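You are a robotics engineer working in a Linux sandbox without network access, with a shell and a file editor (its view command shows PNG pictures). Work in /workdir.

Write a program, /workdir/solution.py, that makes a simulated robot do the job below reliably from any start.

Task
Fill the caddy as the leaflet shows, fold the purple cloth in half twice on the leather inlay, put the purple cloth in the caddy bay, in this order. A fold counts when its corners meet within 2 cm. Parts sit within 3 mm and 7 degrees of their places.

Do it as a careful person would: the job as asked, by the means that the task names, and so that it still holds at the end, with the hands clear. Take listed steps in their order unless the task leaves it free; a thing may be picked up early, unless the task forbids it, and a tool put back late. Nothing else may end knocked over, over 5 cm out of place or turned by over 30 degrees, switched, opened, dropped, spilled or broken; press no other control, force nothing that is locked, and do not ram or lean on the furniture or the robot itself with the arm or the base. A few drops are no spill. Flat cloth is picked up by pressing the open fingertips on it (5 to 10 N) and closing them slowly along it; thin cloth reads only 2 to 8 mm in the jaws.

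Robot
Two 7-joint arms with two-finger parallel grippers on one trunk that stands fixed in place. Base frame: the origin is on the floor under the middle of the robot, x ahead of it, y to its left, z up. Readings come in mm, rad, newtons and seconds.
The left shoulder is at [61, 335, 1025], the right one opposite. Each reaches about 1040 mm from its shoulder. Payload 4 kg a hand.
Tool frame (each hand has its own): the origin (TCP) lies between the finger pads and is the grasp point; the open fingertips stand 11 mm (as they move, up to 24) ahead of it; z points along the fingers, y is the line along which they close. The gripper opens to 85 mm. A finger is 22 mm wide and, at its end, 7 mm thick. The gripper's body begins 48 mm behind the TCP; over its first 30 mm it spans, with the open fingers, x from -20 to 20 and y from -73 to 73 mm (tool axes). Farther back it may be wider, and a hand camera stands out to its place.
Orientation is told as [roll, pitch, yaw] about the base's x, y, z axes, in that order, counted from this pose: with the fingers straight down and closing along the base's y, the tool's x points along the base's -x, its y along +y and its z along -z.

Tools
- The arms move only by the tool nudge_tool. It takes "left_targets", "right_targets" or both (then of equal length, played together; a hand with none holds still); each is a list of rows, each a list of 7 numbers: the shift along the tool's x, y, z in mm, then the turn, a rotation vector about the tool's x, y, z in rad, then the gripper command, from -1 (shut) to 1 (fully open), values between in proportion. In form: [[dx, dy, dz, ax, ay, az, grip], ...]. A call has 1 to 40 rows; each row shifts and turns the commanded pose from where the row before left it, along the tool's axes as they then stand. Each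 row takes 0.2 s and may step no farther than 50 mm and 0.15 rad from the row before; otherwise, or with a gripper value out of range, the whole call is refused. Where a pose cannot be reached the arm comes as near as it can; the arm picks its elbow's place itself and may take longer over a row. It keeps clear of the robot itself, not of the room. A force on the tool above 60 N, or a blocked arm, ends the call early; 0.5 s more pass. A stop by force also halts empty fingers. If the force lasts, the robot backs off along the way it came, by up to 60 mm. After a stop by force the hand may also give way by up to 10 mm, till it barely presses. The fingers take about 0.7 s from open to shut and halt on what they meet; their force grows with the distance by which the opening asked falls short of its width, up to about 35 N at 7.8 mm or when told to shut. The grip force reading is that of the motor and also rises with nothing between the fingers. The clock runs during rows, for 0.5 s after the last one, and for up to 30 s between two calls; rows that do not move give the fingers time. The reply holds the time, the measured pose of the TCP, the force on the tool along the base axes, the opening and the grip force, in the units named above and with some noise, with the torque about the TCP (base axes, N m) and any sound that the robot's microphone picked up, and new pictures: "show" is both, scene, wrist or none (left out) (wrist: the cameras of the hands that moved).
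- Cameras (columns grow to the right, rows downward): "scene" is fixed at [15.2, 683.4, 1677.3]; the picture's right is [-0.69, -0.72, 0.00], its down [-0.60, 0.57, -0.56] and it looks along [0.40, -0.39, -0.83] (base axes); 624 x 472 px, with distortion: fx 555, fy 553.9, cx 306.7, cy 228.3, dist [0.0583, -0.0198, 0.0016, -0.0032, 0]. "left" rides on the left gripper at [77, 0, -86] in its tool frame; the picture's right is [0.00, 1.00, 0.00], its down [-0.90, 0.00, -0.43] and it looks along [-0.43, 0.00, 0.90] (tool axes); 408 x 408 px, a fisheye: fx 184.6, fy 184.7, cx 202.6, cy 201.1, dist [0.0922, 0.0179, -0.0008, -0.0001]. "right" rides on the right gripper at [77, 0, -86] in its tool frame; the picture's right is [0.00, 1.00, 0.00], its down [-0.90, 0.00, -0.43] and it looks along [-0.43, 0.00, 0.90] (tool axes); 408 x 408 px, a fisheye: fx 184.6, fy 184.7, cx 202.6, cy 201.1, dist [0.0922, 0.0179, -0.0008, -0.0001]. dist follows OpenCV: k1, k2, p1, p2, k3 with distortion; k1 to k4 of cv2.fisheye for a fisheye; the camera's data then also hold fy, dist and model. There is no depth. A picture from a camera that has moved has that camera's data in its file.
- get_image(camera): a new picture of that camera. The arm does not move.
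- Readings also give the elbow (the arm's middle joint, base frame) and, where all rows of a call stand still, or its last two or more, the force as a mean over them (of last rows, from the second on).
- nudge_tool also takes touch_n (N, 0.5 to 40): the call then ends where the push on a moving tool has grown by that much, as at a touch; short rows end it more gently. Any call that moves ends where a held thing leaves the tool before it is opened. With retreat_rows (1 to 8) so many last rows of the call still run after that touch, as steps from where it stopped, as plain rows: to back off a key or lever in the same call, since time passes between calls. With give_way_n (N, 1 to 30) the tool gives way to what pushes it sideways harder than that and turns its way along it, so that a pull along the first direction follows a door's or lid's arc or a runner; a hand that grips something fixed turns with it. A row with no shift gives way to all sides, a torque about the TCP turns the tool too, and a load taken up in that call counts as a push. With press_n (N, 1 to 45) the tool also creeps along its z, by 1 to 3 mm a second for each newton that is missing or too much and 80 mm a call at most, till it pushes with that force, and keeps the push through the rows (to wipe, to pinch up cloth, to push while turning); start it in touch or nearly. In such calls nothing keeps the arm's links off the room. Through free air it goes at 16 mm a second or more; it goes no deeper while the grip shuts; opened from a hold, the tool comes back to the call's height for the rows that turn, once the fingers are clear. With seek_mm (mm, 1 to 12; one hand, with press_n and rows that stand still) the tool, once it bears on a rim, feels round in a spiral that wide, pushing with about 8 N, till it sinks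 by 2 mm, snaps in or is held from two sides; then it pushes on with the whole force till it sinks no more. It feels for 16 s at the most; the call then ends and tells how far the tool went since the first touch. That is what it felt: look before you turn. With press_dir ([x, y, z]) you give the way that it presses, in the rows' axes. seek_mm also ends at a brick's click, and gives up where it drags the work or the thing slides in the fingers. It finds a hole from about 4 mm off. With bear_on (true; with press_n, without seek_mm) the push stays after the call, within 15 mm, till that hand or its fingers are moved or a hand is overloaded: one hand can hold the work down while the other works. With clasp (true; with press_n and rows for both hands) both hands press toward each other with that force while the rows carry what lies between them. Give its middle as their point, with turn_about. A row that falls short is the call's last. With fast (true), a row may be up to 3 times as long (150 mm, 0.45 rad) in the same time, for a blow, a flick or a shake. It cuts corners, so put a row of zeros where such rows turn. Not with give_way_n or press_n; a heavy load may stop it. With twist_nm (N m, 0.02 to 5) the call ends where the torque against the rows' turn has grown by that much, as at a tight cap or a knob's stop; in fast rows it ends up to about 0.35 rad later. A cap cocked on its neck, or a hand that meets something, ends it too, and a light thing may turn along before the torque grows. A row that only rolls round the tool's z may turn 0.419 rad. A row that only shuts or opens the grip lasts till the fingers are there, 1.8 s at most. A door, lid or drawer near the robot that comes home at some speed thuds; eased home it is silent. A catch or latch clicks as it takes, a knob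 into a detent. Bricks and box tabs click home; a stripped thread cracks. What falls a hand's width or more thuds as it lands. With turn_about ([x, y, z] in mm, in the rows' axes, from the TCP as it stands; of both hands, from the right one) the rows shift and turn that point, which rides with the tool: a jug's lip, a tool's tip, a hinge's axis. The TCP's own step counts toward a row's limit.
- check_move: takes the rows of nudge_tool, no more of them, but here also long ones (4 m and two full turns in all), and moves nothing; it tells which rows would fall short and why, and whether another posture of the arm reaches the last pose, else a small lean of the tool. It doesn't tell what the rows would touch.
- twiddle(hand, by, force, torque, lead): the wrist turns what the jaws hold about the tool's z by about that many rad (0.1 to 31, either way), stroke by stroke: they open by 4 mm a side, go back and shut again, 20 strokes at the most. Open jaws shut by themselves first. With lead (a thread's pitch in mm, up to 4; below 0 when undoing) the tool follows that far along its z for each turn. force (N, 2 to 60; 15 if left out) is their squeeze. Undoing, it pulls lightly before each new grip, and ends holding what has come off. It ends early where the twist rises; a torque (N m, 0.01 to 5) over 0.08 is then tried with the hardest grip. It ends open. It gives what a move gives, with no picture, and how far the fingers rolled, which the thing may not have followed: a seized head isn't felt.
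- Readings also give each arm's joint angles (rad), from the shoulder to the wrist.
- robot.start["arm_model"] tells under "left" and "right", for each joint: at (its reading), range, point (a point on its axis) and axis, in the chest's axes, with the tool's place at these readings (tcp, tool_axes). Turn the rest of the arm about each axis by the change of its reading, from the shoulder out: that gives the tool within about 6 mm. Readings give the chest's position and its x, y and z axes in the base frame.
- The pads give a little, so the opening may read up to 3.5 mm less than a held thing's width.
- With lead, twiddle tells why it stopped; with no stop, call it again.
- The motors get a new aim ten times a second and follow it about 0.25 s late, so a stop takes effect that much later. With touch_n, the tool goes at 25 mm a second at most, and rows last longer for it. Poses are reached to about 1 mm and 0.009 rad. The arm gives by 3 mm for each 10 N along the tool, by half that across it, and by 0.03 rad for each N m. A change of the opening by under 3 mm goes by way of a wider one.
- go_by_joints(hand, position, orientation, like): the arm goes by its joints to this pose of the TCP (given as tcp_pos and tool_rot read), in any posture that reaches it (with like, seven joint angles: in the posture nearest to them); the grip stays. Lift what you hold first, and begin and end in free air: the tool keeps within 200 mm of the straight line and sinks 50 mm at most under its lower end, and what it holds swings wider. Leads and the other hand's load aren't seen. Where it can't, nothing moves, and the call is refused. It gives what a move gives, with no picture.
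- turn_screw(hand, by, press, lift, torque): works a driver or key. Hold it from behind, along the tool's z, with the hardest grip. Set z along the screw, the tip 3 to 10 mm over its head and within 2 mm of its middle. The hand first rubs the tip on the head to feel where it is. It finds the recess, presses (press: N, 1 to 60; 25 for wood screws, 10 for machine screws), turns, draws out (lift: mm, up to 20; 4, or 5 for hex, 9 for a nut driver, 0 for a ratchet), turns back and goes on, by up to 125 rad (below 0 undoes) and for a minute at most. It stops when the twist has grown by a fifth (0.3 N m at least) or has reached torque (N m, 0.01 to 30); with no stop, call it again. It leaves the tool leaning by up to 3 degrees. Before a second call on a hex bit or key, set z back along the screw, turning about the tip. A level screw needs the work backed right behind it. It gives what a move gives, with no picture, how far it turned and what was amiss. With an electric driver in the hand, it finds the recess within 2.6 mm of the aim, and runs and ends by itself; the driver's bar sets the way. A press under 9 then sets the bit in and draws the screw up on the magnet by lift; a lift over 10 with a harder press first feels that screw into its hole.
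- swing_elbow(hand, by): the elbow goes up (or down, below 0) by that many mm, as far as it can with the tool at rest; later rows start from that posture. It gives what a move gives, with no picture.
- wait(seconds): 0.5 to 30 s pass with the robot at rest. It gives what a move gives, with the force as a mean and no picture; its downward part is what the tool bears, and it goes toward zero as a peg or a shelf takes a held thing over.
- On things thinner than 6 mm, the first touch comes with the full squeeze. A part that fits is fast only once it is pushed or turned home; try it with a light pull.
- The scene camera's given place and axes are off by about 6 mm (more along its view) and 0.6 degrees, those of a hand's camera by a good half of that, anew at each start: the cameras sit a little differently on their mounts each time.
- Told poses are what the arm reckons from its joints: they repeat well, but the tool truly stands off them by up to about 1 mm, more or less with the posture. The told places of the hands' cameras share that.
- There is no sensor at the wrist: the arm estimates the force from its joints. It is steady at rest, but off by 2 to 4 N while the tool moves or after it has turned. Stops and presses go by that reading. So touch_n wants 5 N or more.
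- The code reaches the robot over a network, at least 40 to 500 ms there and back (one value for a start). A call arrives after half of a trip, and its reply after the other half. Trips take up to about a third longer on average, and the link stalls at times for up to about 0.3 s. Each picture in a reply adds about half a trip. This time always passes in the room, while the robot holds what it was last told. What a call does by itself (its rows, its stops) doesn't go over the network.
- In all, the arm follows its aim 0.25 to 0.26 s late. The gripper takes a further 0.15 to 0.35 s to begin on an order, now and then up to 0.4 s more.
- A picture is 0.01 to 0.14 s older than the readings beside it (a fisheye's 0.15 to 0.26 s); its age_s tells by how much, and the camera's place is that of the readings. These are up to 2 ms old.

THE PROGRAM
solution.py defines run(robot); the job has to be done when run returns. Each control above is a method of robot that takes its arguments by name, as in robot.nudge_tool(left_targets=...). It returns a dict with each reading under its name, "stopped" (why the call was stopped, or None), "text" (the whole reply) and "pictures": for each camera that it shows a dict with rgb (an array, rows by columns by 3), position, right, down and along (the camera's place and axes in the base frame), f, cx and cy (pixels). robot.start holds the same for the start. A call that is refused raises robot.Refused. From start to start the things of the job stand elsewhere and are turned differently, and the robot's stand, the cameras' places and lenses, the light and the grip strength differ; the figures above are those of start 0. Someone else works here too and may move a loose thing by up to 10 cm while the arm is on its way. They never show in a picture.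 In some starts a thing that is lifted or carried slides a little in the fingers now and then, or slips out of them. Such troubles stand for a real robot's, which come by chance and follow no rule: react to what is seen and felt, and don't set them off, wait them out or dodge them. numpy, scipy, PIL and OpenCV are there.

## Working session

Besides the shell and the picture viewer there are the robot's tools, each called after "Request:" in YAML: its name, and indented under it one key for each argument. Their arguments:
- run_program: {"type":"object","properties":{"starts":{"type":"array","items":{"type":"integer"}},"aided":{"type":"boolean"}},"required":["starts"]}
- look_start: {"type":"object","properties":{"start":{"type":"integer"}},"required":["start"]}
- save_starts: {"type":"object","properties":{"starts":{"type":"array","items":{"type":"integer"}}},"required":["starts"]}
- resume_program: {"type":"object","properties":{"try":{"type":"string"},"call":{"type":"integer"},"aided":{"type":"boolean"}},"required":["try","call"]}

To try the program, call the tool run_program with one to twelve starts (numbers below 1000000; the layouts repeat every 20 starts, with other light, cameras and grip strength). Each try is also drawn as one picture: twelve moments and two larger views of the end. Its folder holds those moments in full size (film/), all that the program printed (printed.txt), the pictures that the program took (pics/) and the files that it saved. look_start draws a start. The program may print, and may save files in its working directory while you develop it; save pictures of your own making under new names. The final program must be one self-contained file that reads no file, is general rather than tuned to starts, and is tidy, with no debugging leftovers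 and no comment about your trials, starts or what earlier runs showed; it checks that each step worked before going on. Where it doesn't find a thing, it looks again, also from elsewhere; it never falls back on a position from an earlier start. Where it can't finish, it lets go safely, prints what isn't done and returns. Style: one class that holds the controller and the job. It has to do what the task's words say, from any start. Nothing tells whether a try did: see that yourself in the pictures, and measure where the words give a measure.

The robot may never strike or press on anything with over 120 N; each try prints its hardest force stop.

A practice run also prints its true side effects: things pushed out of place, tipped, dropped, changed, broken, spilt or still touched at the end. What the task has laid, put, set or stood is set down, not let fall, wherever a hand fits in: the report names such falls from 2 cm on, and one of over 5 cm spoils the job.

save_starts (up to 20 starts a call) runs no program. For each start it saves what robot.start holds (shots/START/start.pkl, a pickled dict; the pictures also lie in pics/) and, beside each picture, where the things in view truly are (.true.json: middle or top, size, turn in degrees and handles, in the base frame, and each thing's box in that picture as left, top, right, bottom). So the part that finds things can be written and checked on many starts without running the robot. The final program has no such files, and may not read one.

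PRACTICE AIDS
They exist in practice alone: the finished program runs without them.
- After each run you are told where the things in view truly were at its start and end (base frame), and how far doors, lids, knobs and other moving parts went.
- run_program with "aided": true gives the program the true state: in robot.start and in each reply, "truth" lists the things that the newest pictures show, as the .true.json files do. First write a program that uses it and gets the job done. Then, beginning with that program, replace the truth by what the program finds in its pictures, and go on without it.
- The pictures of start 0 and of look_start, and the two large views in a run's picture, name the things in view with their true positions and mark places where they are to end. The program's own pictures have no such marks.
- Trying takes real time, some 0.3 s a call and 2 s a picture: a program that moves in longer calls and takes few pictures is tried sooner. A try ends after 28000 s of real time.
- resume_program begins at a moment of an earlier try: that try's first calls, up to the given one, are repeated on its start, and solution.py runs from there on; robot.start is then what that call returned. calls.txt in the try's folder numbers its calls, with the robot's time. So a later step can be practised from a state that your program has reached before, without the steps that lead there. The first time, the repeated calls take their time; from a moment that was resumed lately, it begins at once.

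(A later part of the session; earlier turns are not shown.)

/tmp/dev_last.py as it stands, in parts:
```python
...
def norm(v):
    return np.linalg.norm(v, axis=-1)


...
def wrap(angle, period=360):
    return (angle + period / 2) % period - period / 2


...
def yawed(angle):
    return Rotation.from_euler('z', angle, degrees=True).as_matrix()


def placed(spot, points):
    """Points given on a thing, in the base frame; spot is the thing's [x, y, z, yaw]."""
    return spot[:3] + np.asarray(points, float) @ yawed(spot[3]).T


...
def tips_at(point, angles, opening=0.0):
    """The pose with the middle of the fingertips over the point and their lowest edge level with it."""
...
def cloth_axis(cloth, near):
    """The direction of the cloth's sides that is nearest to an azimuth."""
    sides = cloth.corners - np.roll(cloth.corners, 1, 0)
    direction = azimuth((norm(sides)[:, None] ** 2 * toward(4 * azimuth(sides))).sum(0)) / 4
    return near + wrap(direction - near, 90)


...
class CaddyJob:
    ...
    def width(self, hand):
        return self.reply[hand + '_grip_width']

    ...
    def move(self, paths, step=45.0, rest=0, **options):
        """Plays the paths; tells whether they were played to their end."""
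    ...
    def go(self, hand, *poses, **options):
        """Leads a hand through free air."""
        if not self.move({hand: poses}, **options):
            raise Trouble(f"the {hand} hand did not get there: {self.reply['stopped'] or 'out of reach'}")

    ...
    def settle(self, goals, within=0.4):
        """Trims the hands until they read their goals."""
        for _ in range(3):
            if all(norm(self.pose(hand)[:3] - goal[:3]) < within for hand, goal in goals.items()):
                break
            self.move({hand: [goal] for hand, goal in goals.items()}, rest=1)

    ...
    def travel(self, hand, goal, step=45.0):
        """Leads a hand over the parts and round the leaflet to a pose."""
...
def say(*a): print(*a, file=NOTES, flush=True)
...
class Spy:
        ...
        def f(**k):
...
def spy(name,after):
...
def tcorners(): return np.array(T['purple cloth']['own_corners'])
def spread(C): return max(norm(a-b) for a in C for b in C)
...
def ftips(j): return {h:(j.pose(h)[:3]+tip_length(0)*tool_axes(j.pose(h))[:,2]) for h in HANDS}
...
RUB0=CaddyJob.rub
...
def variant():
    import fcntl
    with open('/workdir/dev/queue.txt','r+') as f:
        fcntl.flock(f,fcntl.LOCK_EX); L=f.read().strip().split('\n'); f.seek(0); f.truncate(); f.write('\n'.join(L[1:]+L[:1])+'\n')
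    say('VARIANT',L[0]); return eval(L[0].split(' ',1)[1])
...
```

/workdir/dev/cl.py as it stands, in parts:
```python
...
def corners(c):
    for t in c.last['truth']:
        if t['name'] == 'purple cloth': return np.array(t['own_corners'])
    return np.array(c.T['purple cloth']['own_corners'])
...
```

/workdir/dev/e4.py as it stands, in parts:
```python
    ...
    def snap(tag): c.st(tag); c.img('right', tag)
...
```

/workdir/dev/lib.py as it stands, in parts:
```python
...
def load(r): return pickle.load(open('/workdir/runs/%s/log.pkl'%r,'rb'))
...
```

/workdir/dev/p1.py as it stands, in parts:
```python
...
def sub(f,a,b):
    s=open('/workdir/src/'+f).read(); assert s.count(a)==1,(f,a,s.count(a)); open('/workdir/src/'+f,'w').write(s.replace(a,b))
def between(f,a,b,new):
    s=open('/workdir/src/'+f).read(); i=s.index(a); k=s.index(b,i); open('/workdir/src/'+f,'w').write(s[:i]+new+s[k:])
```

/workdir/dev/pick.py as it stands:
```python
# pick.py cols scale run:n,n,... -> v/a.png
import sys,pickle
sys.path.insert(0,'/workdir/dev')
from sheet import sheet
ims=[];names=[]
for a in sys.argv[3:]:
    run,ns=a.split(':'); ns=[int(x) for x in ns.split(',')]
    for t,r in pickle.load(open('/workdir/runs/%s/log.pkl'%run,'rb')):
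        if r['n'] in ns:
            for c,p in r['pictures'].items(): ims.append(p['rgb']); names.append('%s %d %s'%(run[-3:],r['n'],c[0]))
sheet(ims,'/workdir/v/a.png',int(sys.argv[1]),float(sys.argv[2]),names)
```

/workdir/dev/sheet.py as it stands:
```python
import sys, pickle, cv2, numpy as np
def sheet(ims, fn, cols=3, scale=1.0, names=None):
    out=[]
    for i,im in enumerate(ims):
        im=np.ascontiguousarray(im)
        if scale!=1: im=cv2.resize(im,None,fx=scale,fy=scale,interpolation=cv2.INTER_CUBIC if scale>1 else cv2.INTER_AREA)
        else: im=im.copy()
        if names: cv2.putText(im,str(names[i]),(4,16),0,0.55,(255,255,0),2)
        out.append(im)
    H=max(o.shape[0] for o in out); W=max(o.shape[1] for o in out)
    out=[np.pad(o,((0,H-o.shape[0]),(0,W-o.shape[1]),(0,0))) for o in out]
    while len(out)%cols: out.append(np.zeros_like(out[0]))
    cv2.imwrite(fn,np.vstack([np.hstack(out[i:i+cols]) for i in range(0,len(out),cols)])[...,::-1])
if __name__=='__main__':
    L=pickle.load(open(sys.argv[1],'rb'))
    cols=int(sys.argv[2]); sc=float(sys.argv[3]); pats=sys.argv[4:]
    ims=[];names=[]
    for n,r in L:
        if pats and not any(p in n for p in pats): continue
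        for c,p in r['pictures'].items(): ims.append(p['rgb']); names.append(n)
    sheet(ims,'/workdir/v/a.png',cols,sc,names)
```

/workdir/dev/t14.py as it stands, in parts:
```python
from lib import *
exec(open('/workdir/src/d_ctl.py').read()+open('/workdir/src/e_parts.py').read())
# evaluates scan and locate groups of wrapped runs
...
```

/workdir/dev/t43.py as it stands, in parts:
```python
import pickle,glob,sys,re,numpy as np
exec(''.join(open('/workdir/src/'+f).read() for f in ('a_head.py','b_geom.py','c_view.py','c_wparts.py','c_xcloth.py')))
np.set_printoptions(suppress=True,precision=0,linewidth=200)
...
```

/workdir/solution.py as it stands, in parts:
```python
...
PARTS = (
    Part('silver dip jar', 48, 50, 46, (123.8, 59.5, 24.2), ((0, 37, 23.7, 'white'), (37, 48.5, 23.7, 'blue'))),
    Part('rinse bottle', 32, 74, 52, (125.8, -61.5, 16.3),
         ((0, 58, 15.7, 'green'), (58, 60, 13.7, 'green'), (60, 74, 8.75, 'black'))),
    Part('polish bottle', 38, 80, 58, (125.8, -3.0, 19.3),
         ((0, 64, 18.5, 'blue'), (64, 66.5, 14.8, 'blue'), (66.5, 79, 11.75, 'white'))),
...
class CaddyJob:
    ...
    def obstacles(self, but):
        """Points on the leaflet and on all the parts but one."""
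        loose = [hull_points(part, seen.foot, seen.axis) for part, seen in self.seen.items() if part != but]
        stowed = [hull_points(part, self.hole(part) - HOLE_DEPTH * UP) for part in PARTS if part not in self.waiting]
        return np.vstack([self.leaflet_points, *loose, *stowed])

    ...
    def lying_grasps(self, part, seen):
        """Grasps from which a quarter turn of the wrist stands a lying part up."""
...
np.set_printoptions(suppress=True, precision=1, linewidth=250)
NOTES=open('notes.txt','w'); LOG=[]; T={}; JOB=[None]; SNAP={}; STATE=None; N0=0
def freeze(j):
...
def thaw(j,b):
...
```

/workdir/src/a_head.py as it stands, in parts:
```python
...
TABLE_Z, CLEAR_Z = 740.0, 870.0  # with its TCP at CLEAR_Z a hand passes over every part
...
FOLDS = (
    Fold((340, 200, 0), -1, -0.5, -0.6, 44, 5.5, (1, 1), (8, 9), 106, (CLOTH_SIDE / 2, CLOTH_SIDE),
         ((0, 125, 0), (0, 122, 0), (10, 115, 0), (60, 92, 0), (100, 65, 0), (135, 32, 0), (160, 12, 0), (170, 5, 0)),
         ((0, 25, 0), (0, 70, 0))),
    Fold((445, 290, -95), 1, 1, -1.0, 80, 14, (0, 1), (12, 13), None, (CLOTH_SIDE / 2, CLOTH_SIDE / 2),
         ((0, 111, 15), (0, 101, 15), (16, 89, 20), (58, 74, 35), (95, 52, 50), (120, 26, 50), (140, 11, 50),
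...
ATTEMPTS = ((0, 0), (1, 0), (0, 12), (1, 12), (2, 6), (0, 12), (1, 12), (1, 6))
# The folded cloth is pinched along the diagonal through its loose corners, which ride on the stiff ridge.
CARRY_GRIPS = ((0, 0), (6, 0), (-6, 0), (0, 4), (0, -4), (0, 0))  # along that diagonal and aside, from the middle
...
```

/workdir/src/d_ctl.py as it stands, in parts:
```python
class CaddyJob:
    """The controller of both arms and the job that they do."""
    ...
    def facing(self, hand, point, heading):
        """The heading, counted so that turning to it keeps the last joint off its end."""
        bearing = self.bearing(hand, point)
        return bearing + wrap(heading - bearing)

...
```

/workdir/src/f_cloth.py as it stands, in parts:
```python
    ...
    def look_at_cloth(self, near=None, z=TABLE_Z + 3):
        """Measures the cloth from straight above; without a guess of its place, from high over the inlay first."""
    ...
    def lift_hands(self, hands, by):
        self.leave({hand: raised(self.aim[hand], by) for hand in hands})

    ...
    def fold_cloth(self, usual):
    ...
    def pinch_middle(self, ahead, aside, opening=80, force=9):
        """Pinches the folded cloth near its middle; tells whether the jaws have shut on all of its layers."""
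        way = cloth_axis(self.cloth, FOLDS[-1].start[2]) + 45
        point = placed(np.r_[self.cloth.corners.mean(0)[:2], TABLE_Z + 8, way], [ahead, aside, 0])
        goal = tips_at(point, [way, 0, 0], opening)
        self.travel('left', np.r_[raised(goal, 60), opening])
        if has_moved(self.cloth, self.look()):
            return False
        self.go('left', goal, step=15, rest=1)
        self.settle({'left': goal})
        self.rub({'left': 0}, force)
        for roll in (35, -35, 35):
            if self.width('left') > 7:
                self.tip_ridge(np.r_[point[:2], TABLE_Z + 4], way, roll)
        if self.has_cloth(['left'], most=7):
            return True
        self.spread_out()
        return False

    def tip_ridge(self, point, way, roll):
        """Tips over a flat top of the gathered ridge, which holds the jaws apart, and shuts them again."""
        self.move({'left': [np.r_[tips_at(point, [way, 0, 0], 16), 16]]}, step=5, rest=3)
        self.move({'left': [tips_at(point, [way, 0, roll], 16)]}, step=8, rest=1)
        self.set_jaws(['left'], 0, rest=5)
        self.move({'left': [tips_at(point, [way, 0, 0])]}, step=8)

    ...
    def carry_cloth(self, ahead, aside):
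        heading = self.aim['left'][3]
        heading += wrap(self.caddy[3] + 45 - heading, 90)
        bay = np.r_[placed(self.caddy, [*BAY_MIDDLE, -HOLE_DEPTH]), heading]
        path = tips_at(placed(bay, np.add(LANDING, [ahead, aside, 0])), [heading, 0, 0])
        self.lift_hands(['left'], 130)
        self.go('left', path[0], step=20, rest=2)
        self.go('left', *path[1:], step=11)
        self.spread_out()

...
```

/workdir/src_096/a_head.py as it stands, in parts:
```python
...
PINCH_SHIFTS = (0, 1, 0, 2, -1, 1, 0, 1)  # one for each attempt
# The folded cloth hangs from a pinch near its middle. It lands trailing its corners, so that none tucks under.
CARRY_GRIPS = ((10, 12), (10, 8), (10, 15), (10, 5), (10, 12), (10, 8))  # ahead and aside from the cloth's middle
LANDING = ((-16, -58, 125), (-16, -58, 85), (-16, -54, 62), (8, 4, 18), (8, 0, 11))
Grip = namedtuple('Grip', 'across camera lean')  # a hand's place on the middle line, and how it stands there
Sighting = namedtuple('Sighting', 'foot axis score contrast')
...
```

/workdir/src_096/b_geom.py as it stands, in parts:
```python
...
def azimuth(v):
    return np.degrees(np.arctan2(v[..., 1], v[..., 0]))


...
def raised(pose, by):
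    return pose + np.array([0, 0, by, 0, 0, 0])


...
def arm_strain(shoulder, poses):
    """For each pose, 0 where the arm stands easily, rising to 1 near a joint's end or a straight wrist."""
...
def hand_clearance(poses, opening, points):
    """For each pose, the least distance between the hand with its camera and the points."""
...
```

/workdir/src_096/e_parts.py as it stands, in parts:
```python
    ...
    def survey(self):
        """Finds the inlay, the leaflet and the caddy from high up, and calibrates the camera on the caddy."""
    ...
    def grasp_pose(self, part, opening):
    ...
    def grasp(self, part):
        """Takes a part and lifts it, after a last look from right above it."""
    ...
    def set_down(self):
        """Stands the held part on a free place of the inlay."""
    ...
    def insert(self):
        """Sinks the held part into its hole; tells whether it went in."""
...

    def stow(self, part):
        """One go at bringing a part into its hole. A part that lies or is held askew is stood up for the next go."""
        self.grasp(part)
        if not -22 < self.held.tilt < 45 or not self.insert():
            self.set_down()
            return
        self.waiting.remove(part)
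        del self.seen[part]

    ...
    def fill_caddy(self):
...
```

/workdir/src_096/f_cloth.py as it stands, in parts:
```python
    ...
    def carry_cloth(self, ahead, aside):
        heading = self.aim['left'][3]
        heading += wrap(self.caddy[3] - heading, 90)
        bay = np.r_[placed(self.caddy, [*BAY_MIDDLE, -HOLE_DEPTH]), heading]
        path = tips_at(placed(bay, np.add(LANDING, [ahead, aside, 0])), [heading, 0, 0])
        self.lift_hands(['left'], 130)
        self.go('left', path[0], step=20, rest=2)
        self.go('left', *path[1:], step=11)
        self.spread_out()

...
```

```bash
cd /workdir && python - <<'P'
import pickle
L=pickle.load(open('runs/101_start727/log.pkl','rb'))
print([(t[5:20],r['n'],[r['T']['rinse bottle'].get(k) for k in ('centre','tilt')]) for t,r in L if 45<r['n']<84][:9])
P
sed -n 52,64p runs/101_start727/calls.txt; grep -n "def hand_clearance" -B2 -A22 src/*.py | cut -d- -f3- | cut -c1-130; python dev/pick.py 4 0.9 101_start727:51,52,53,54,55,79,81
```

```text
[('locate/grasp', 52, [[444.0, -1.0, 781.0], 0]), ('locate/grasp', 54, [[444.0, -1.0, 781.0], 0]), ('grasp/stow', 56, [[444.0, -1.0, 781.0], 0]), ('scan/fill_caddy', 67, [[416.0, -34.0, 760.0], 90]), ('scan/fill_caddy', 69, [[416.0, -34.0, 760.0], 90]), ('scan/fill_caddy', 71, [[416.0, -34.0, 760.0], 90]), ('scan/fill_caddy', 73, [[416.0, -34.0, 760.0], 90]), ('scan/fill_caddy', 75, [[416.0, -34.0, 760.0], 90]), ('scan/fill_caddy', 77, [[416.0, -34.0, 760.0], 90])]
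52 109.4 s nudge_tool
53 111.1 s nudge_tool
54 112.0 s nudge_tool
55 114.6 s nudge_tool
56 115.5 s nudge_tool
57 119.0 s nudge_tool
58 121.2 s nudge_tool
59 122.7 s nudge_tool
60 124.5 s nudge_tool
61 125.4 s nudge_tool
62 127.7 s nudge_tool
63 128.7 s nudge_tool
64 131.3 s nudge_tool


src/b_geom.py:90:def hand_clearance(poses, opening, points):
    """For each pose, the least distance between the hand with its camera and the points."""
    poses = np.atleast_2d(poses)
    tip, half = tip_length(opening), opening / 2
    boxes = np.array([  # from and to along the tool's x, half the size along its y, from and to along its z
        (-11, 11, half + 7.5, tip - 18, tip), (-14, 14, half + 14, tip - 38, tip - 18),
        (-20, 20, half + 31, tip - 60, tip - 38), (-38, 38, 73, -140, tip - 60),
        (0, 100, 45, -140, -70), (-65, 65, 65, -330, -110)])
    local = np.einsum('npi,nij->npj', points - poses[:, None, :3], tool_axes(poses))
    x, y, z = (local[..., i, None] for i in range(3))
    gaps = (np.maximum(boxes[:, 0] - x, x - boxes[:, 1]), abs(y) - boxes[:, 2],
            np.maximum(boxes[:, 3] - z, z - boxes[:, 4]))
    return np.sqrt(sum(np.maximum(gap, 0) ** 2 for gap in gaps).min(axis=(1, 2)))


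def hull_points(part, foot, axis=UP):
    """Points spread over the surface of a part."""
    first = unit(np.cross(axis, [0.6, 0.8, 0.01]))
    ring = toward(np.arange(0, 360, 30.0))[:, :2] @ np.array([first, np.cross(axis, first)])
    heights = np.linspace(0, part.height, 7)
    radii = [max(r for low, high, r, _ in part.bands if low - 6 <= h <= high + 6) for h in heights]
    return np.vstack([foot + h * axis + r * ring for h, r in zip(heights, radii)])
```

View /workdir/v/a.png

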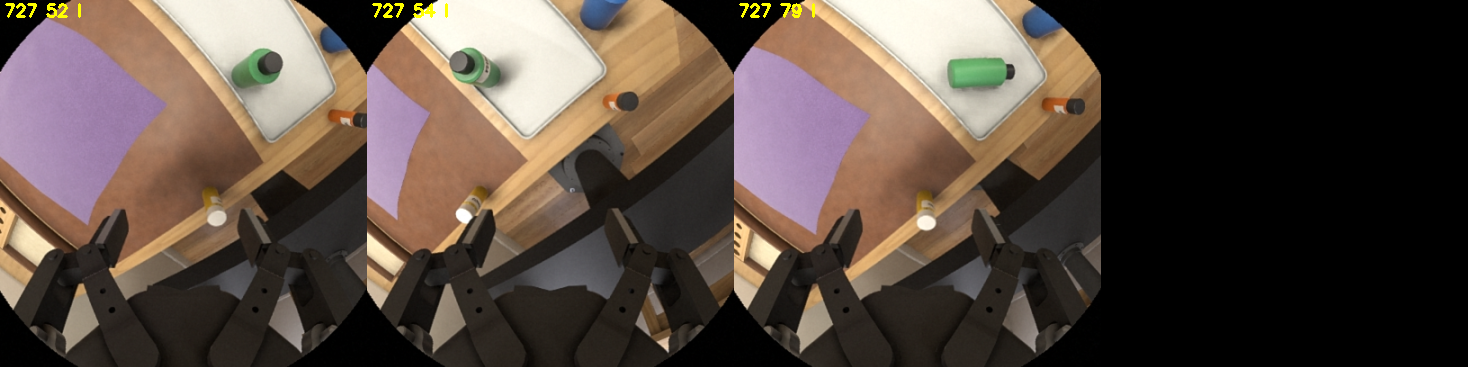

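```bash
cd /workdir && cat > dev/t44.py <<'P'
import pickle,base64
src=open('/workdir/runs/101_start727/solution.py').read(); exec(src.replace("NOTES=open('notes.txt','w')","NOTES=None"))
j=CaddyJob.__new__(CaddyJob); d=pickle.load(open('/workdir/runs/101_start727/snap.pkl','rb'))[81]
CaddyJob.pose=lambda s,h:s.aim[h]
thaw(j,base64.b64encode(d)); part=PARTS[1]; seen=j.seen[part]
print(seen.foot,azimuth(seen.axis),j.shoulder['left'])
P_=j.lying_grasps(part,seen); ob=j.obstacles(part)
for p in P_: print(p,[arm_strain(j.shoulder['left'],raised(p[None],u)).round(2) for u in (0,70)],hand_clearance(p,56,ob))
pt=seen.foot+seen.axis*56
for turn in (0,180):
  for tilt in range(-40,80,10):
    p=np.r_[pt,j.facing('left',pt,azimuth(seen.axis)+turn),tilt,0]; print(turn,p[3:5],arm_strain(j.shoulder['left'],p[None]).round(2),hand_clearance(p,56,ob).round())
P
python dev/t44.py; grep -n "def arm_strain" -A16 src/b_geom.py; grep -n "def facing" -A8 src/d_ctl.py; grep -n "def travel" -A32 src/d_ctl.py
```

```text
[437.8  -5.6 758. ] -128.34316264471838 [  60.3  335.4 1024.7]
[ 397.   -57.2  770.3 -128.3  -25.     0. ] [array([0.]), array([0.])] [0.]
[ 399.4  -54.2  770.1 -128.3  -15.     0. ] [array([0.]), array([0.])] [0.]
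[391.3 -64.4 766.5  51.7  55.    0. ] [array([1.1]), array([1.1])] [0.]
[390.  -66.  763.9  51.7  65.    0. ] [array([1.2]), array([1.1])] [0.]
0 [-128.3  -40. ] [0.] [0.]
0 [-128.3  -30. ] [0.] [0.]
0 [-128.3  -20. ] [0.] [0.]
0 [-128.3  -10. ] [0.] [2.]
0 [-128.3    0. ] [0.] [12.]
0 [-128.3   10. ] [0.] [19.]
0 [-128.3   20. ] [0.2] [28.]
0 [-128.3   30. ] [0.6] [37.]
0 [-128.3   40. ] [0.9] [38.]
0 [-128.3   50. ] [1.1] [37.]
0 [-128.3   60. ] [1.3] [37.]
0 [-128.3   70. ] [1.4] [38.]
180 [ 51.7 -40. ] [0.] [38.]
180 [ 51.7 -30. ] [0.] [37.]
180 [ 51.7 -20. ] [0.] [28.]
180 [ 51.7 -10. ] [0.] [19.]
180 [51.7  0. ] [0.] [12.]
180 [51.7 10. ] [0.3] [2.]
180 [51.7 20. ] [0.6] [0.]
180 [51.7 30. ] [0.8] [0.]
180 [51.7 40. ] [1.] [0.]
180 [51.7 50. ] [1.1] [0.]
180 [51.7 60. ] [1.2] [0.]
180 [51.7 70. ] [1.2] [0.]
73:def arm_strain(shoulder, poses):
74-    """For each pose, 0 where the arm stands easily, rising to 1 near a joint's end or a straight wrist."""
75-    poses = np.atleast_2d(poses)
76-    axes = tool_axes(poses)
77-    fingers, camera = axes[:, :, 2], axes[:, :, 0]
78-    reach = wrist_of(poses) - shoulder
79-    span, out = norm(reach), unit(reach)
80-    sideways = unit(np.cross(UP, out))
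81-    bend = np.clip((FOREARM ** 2 + span ** 2 - UPPER_ARM ** 2) / (2 * FOREARM * span), -1, 1)[:, None]
82-    forearm = out * bend - np.cross(out, sideways) * np.sqrt(1 - bend ** 2)
83-    pitch = np.degrees(np.arccos(np.clip((forearm * fingers).sum(1), -1, 1)))
84-    hinge = unit(np.cross(forearm, fingers) + 0.3 * sideways)
85-    twist = np.degrees(np.arctan2((camera * hinge).sum(1), (camera * np.cross(fingers, hinge)).sum(1)))
86-    return np.max([0 * span, (span - 650) / 60, (350 - span) / 70, (abs(twist) - 100) / 38,
87-                   (pitch - 92) / 18, (35 - pitch) / 25], 0)
88-
89-
30:    def facing(self, hand, point, heading):
31-        """The heading, counted so that turning to it keeps the last joint off its end."""
32-        bearing = self.bearing(hand, point)
33-        return bearing + wrap(heading - bearing)
34-
35-    def pose(self, hand):
36-        axes = Rotation.from_euler('xyz', self.reply[hand + '_tool_rot']).as_matrix() @ yawed(180)
37-        heading, roll, dip = Rotation.from_matrix(axes).as_euler('ZXY', degrees=True)
38-        heading = self.aim[hand][3] + wrap(heading - self.aim[hand][3])
117:    def travel(self, hand, goal, step=45.0):
118-        """Leads a hand over the parts and round the leaflet to a pose."""
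119-        start = self.aim[hand]
120-        first, last = (raised(pose, max(0, CLEAR_Z - 15 - pose[2])) for pose in (start, goal[:6]))
121-        middle = (first + last) / 2
122-        if self.leaflet is not None:
123-            def cost(back):
124-                via = middle - [back, 0, 0, 0, 0, 0]
125-                poses = np.vstack([np.linspace(first, via, 8), np.linspace(via, last, 8)])
126-                return self.awkwardness(hand, poses, FULL_OPENING, self.leaflet_points, 50).mean() + abs(back) / 900
127-            middle[0] -= min((0, 50, 100, 160, 220, -60, -120), key=cost)
128-        if first[2] > start[2] + 5:
129-            self.go(hand, first, step=step)
130-        self.lift_elbow(hand)
131-        self.go(hand, np.r_[middle, goal[6:]], last, goal[:6], step=step)
132-
133-    def ease_arm(self, hand, pose):
134-        """Takes a free hand to a pose in the open, or as near as it gets, and gives its arm an easy posture."""
135-        self.move({hand: [raised(self.aim[hand], max(0, CLEAR_Z + 80 - self.aim[hand][2]))]})
136-        with suppress(Trouble):
137-            self.travel(hand, pose)
138-        here = self.reply[hand + '_tcp_pos'], self.reply[hand + '_tool_rot']
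139-        if abs(np.subtract(self.reply[hand + '_joint angles'], EASY_JOINTS))[[2, 4, 5]].max() > 0.6:
140-            with suppress(self.robot.Refused):
141-                self.reply = self.robot.go_by_joints(hand=hand, position=here[0], orientation=here[1], like=EASY_JOINTS)
142-                self.aim[hand] = self.pose(hand)
143-
144-    def look(self, pose=None):
145-        """What the left hand's camera sees, from a pose or from where it is."""
146-        if pose is not None:
147-            joints = self.reply['left_joint angles']
148-            if not self.held and (abs(joints[0]) > 2.0 or joints[5] < 0.2):
149-                self.ease_arm('left', HOME['left'])
```

```bash
cd /workdir && python - <<'P'
exec(open('/workdir/dev/p1.py').read())
sub('f_cloth.py',"FOLDS[-1].start[2]) + 45","FOLDS[-1].start[2])")
sub('f_cloth.py',"wrap(self.caddy[3] + 45 - heading, 90)","wrap(self.caddy[3] - heading, 90)")
between('a_head.py',"# The folded cloth is pinched along","Grip = ","""# The folded cloth hangs from a pinch near its middle. It lands trailing its corners, so that none tucks under.
CARRY_GRIPS = ((10, 12), (10, 8), (10, 15), (10, 5), (10, 12), (10, 8))  # ahead and aside from the cloth's middle
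LANDING = ((-16, -58, 125), (-16, -58, 85), (-16, -54, 62), (8, 4, 18), (8, 0, 11))
""")
between('e_parts.py',"    def stow(self, part):","            self.set_down()\n            return\n",'''    def in_the_way(self, part):
        """The neighbour that has to go first, where the hand cannot get at a part."""
        if part not in self.seen:
            return None
        with suppress(Trouble):
            self.grasp_pose(part, part.width + 24)
            return None
        hand = self.seen[part].foot + self.seen[part].axis * (part.height + 50)
        distances = {other: norm((seen.foot - hand)[:2]) for other, seen in self.seen.items() if other != part}
        return min((other for other in distances if distances[other] < 160), key=distances.get, default=None)

    def stow(self, part):
        """One go at bringing a part into its hole; it may only clear the way, or stand the part up for the next go."""
        neighbour = self.in_the_way(part)
        self.grasp(neighbour or part)
        if neighbour or not -22 < self.held.tilt < 45 or not self.insert():
''')
P
cat > dev/m36.py <<'P'
def cycle(j,ahead,turn,force,aside=12,W=80):
    way=cloth_axis(j.cloth,-95); mid=np.r_[j.cloth.corners.mean(0)[:2],TABLE_Z]; I=lambda x:' '.join('%d'%v for v in np.round(x))
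    rel=lambda:(tcorners()[[3,0,1,2]]-tcorners().mean(0))@yawed(way)
    D0=rel(); s0=spread(tcorners()); hd=way+turn
    point=placed(np.r_[mid[:2],TABLE_Z+8,way],[ahead,aside,0])
    goal=tips_at(point,[hd,0,0],W)
    j.travel('left',np.r_[raised(goal,60),W]); j.go('left',goal,step=15,rest=1); j.settle({'left':goal})
    RUB0(j,{'left':0},force); w=[j.width('left')]
    j.move({'left':[j.aim['left']]},show='wrist'); n=j.robot.n; P=(rel()-D0)[:,1]; P-=P[:2].mean(); z=None
    if P[2]>-16:
        for roll in (35,-35):
            if j.width('left')>7: j.tip_ridge(np.r_[point[:2],TABLE_Z+4],hd,roll); w.append(j.width('left'))
        if j.width('left')<7:
            j.lift_hands(['left'],130)
            home=np.r_[j.inlay[:2],TABLE_Z,-90]; trail=(ahead-10)*0.7
            path=tips_at(placed(home,np.add(LANDING,[ahead,aside,0])-np.outer([1,1,1,0,0],[trail,0,0])),[turn-90,0,0])
            j.move({'left':[path[0]]},step=20,rest=2,show='wrist'); z=tcorners()[[3,0,1,2],2]-ftips(j)['left'][2]
            j.move({'left':path[1:]},step=11)
    RUB0(j,{'left':W},5); j.lift_hands(['left'],100); j.look_at_cloth(j.aim['left'])
    way=cloth_axis(j.cloth,-95); D=rel()-D0
    say('CYC %d %d %d | w %s | pin %s | z %s | %.0f>%.0f | al %s | ac %s | top %d #%d'%(ahead,turn,force,' '.join('%.1f'%x for x in w),I(P),'-' if z is None else I(z),s0,spread(tcorners()),I(D[:,0]),I(D[:,1]),T['purple cloth']['top_z']-740,n))
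def main(j):
    more=variant()
    spy('are_even',lambda j,o,f,fold:say('    flaps',f.round().astype(int).tolist(),o))
    j.survey(); j.fill_caddy(); j.look_at_cloth(); j.fold_cloth(FOLDS[0]); j.fold_cloth(FOLDS[1])
    for v in more:
        if spread(tcorners())>42: break
        cycle(j,*v)
P
python - <<'P'
import numpy as np, itertools
V=[(a,t,f) for a in (10,25,38) for t in (0,12) for f in (9,16)]
with open('/workdir/dev/queue.txt','w') as f:
    for i in range(12): f.write('%d %s\n'%(i,str([V[(i+5*k)%12] for k in range(4)]).replace(' ','')))
P
cat dev/queue.txt | head -3; ./mk.sh m36
```

```text
0 [(10,0,9),(25,0,16),(38,12,9),(10,12,16)]
1 [(10,0,16),(25,12,9),(38,12,16),(25,0,9)]
2 [(10,12,9),(25,12,16),(10,0,9),(25,0,16)]
```

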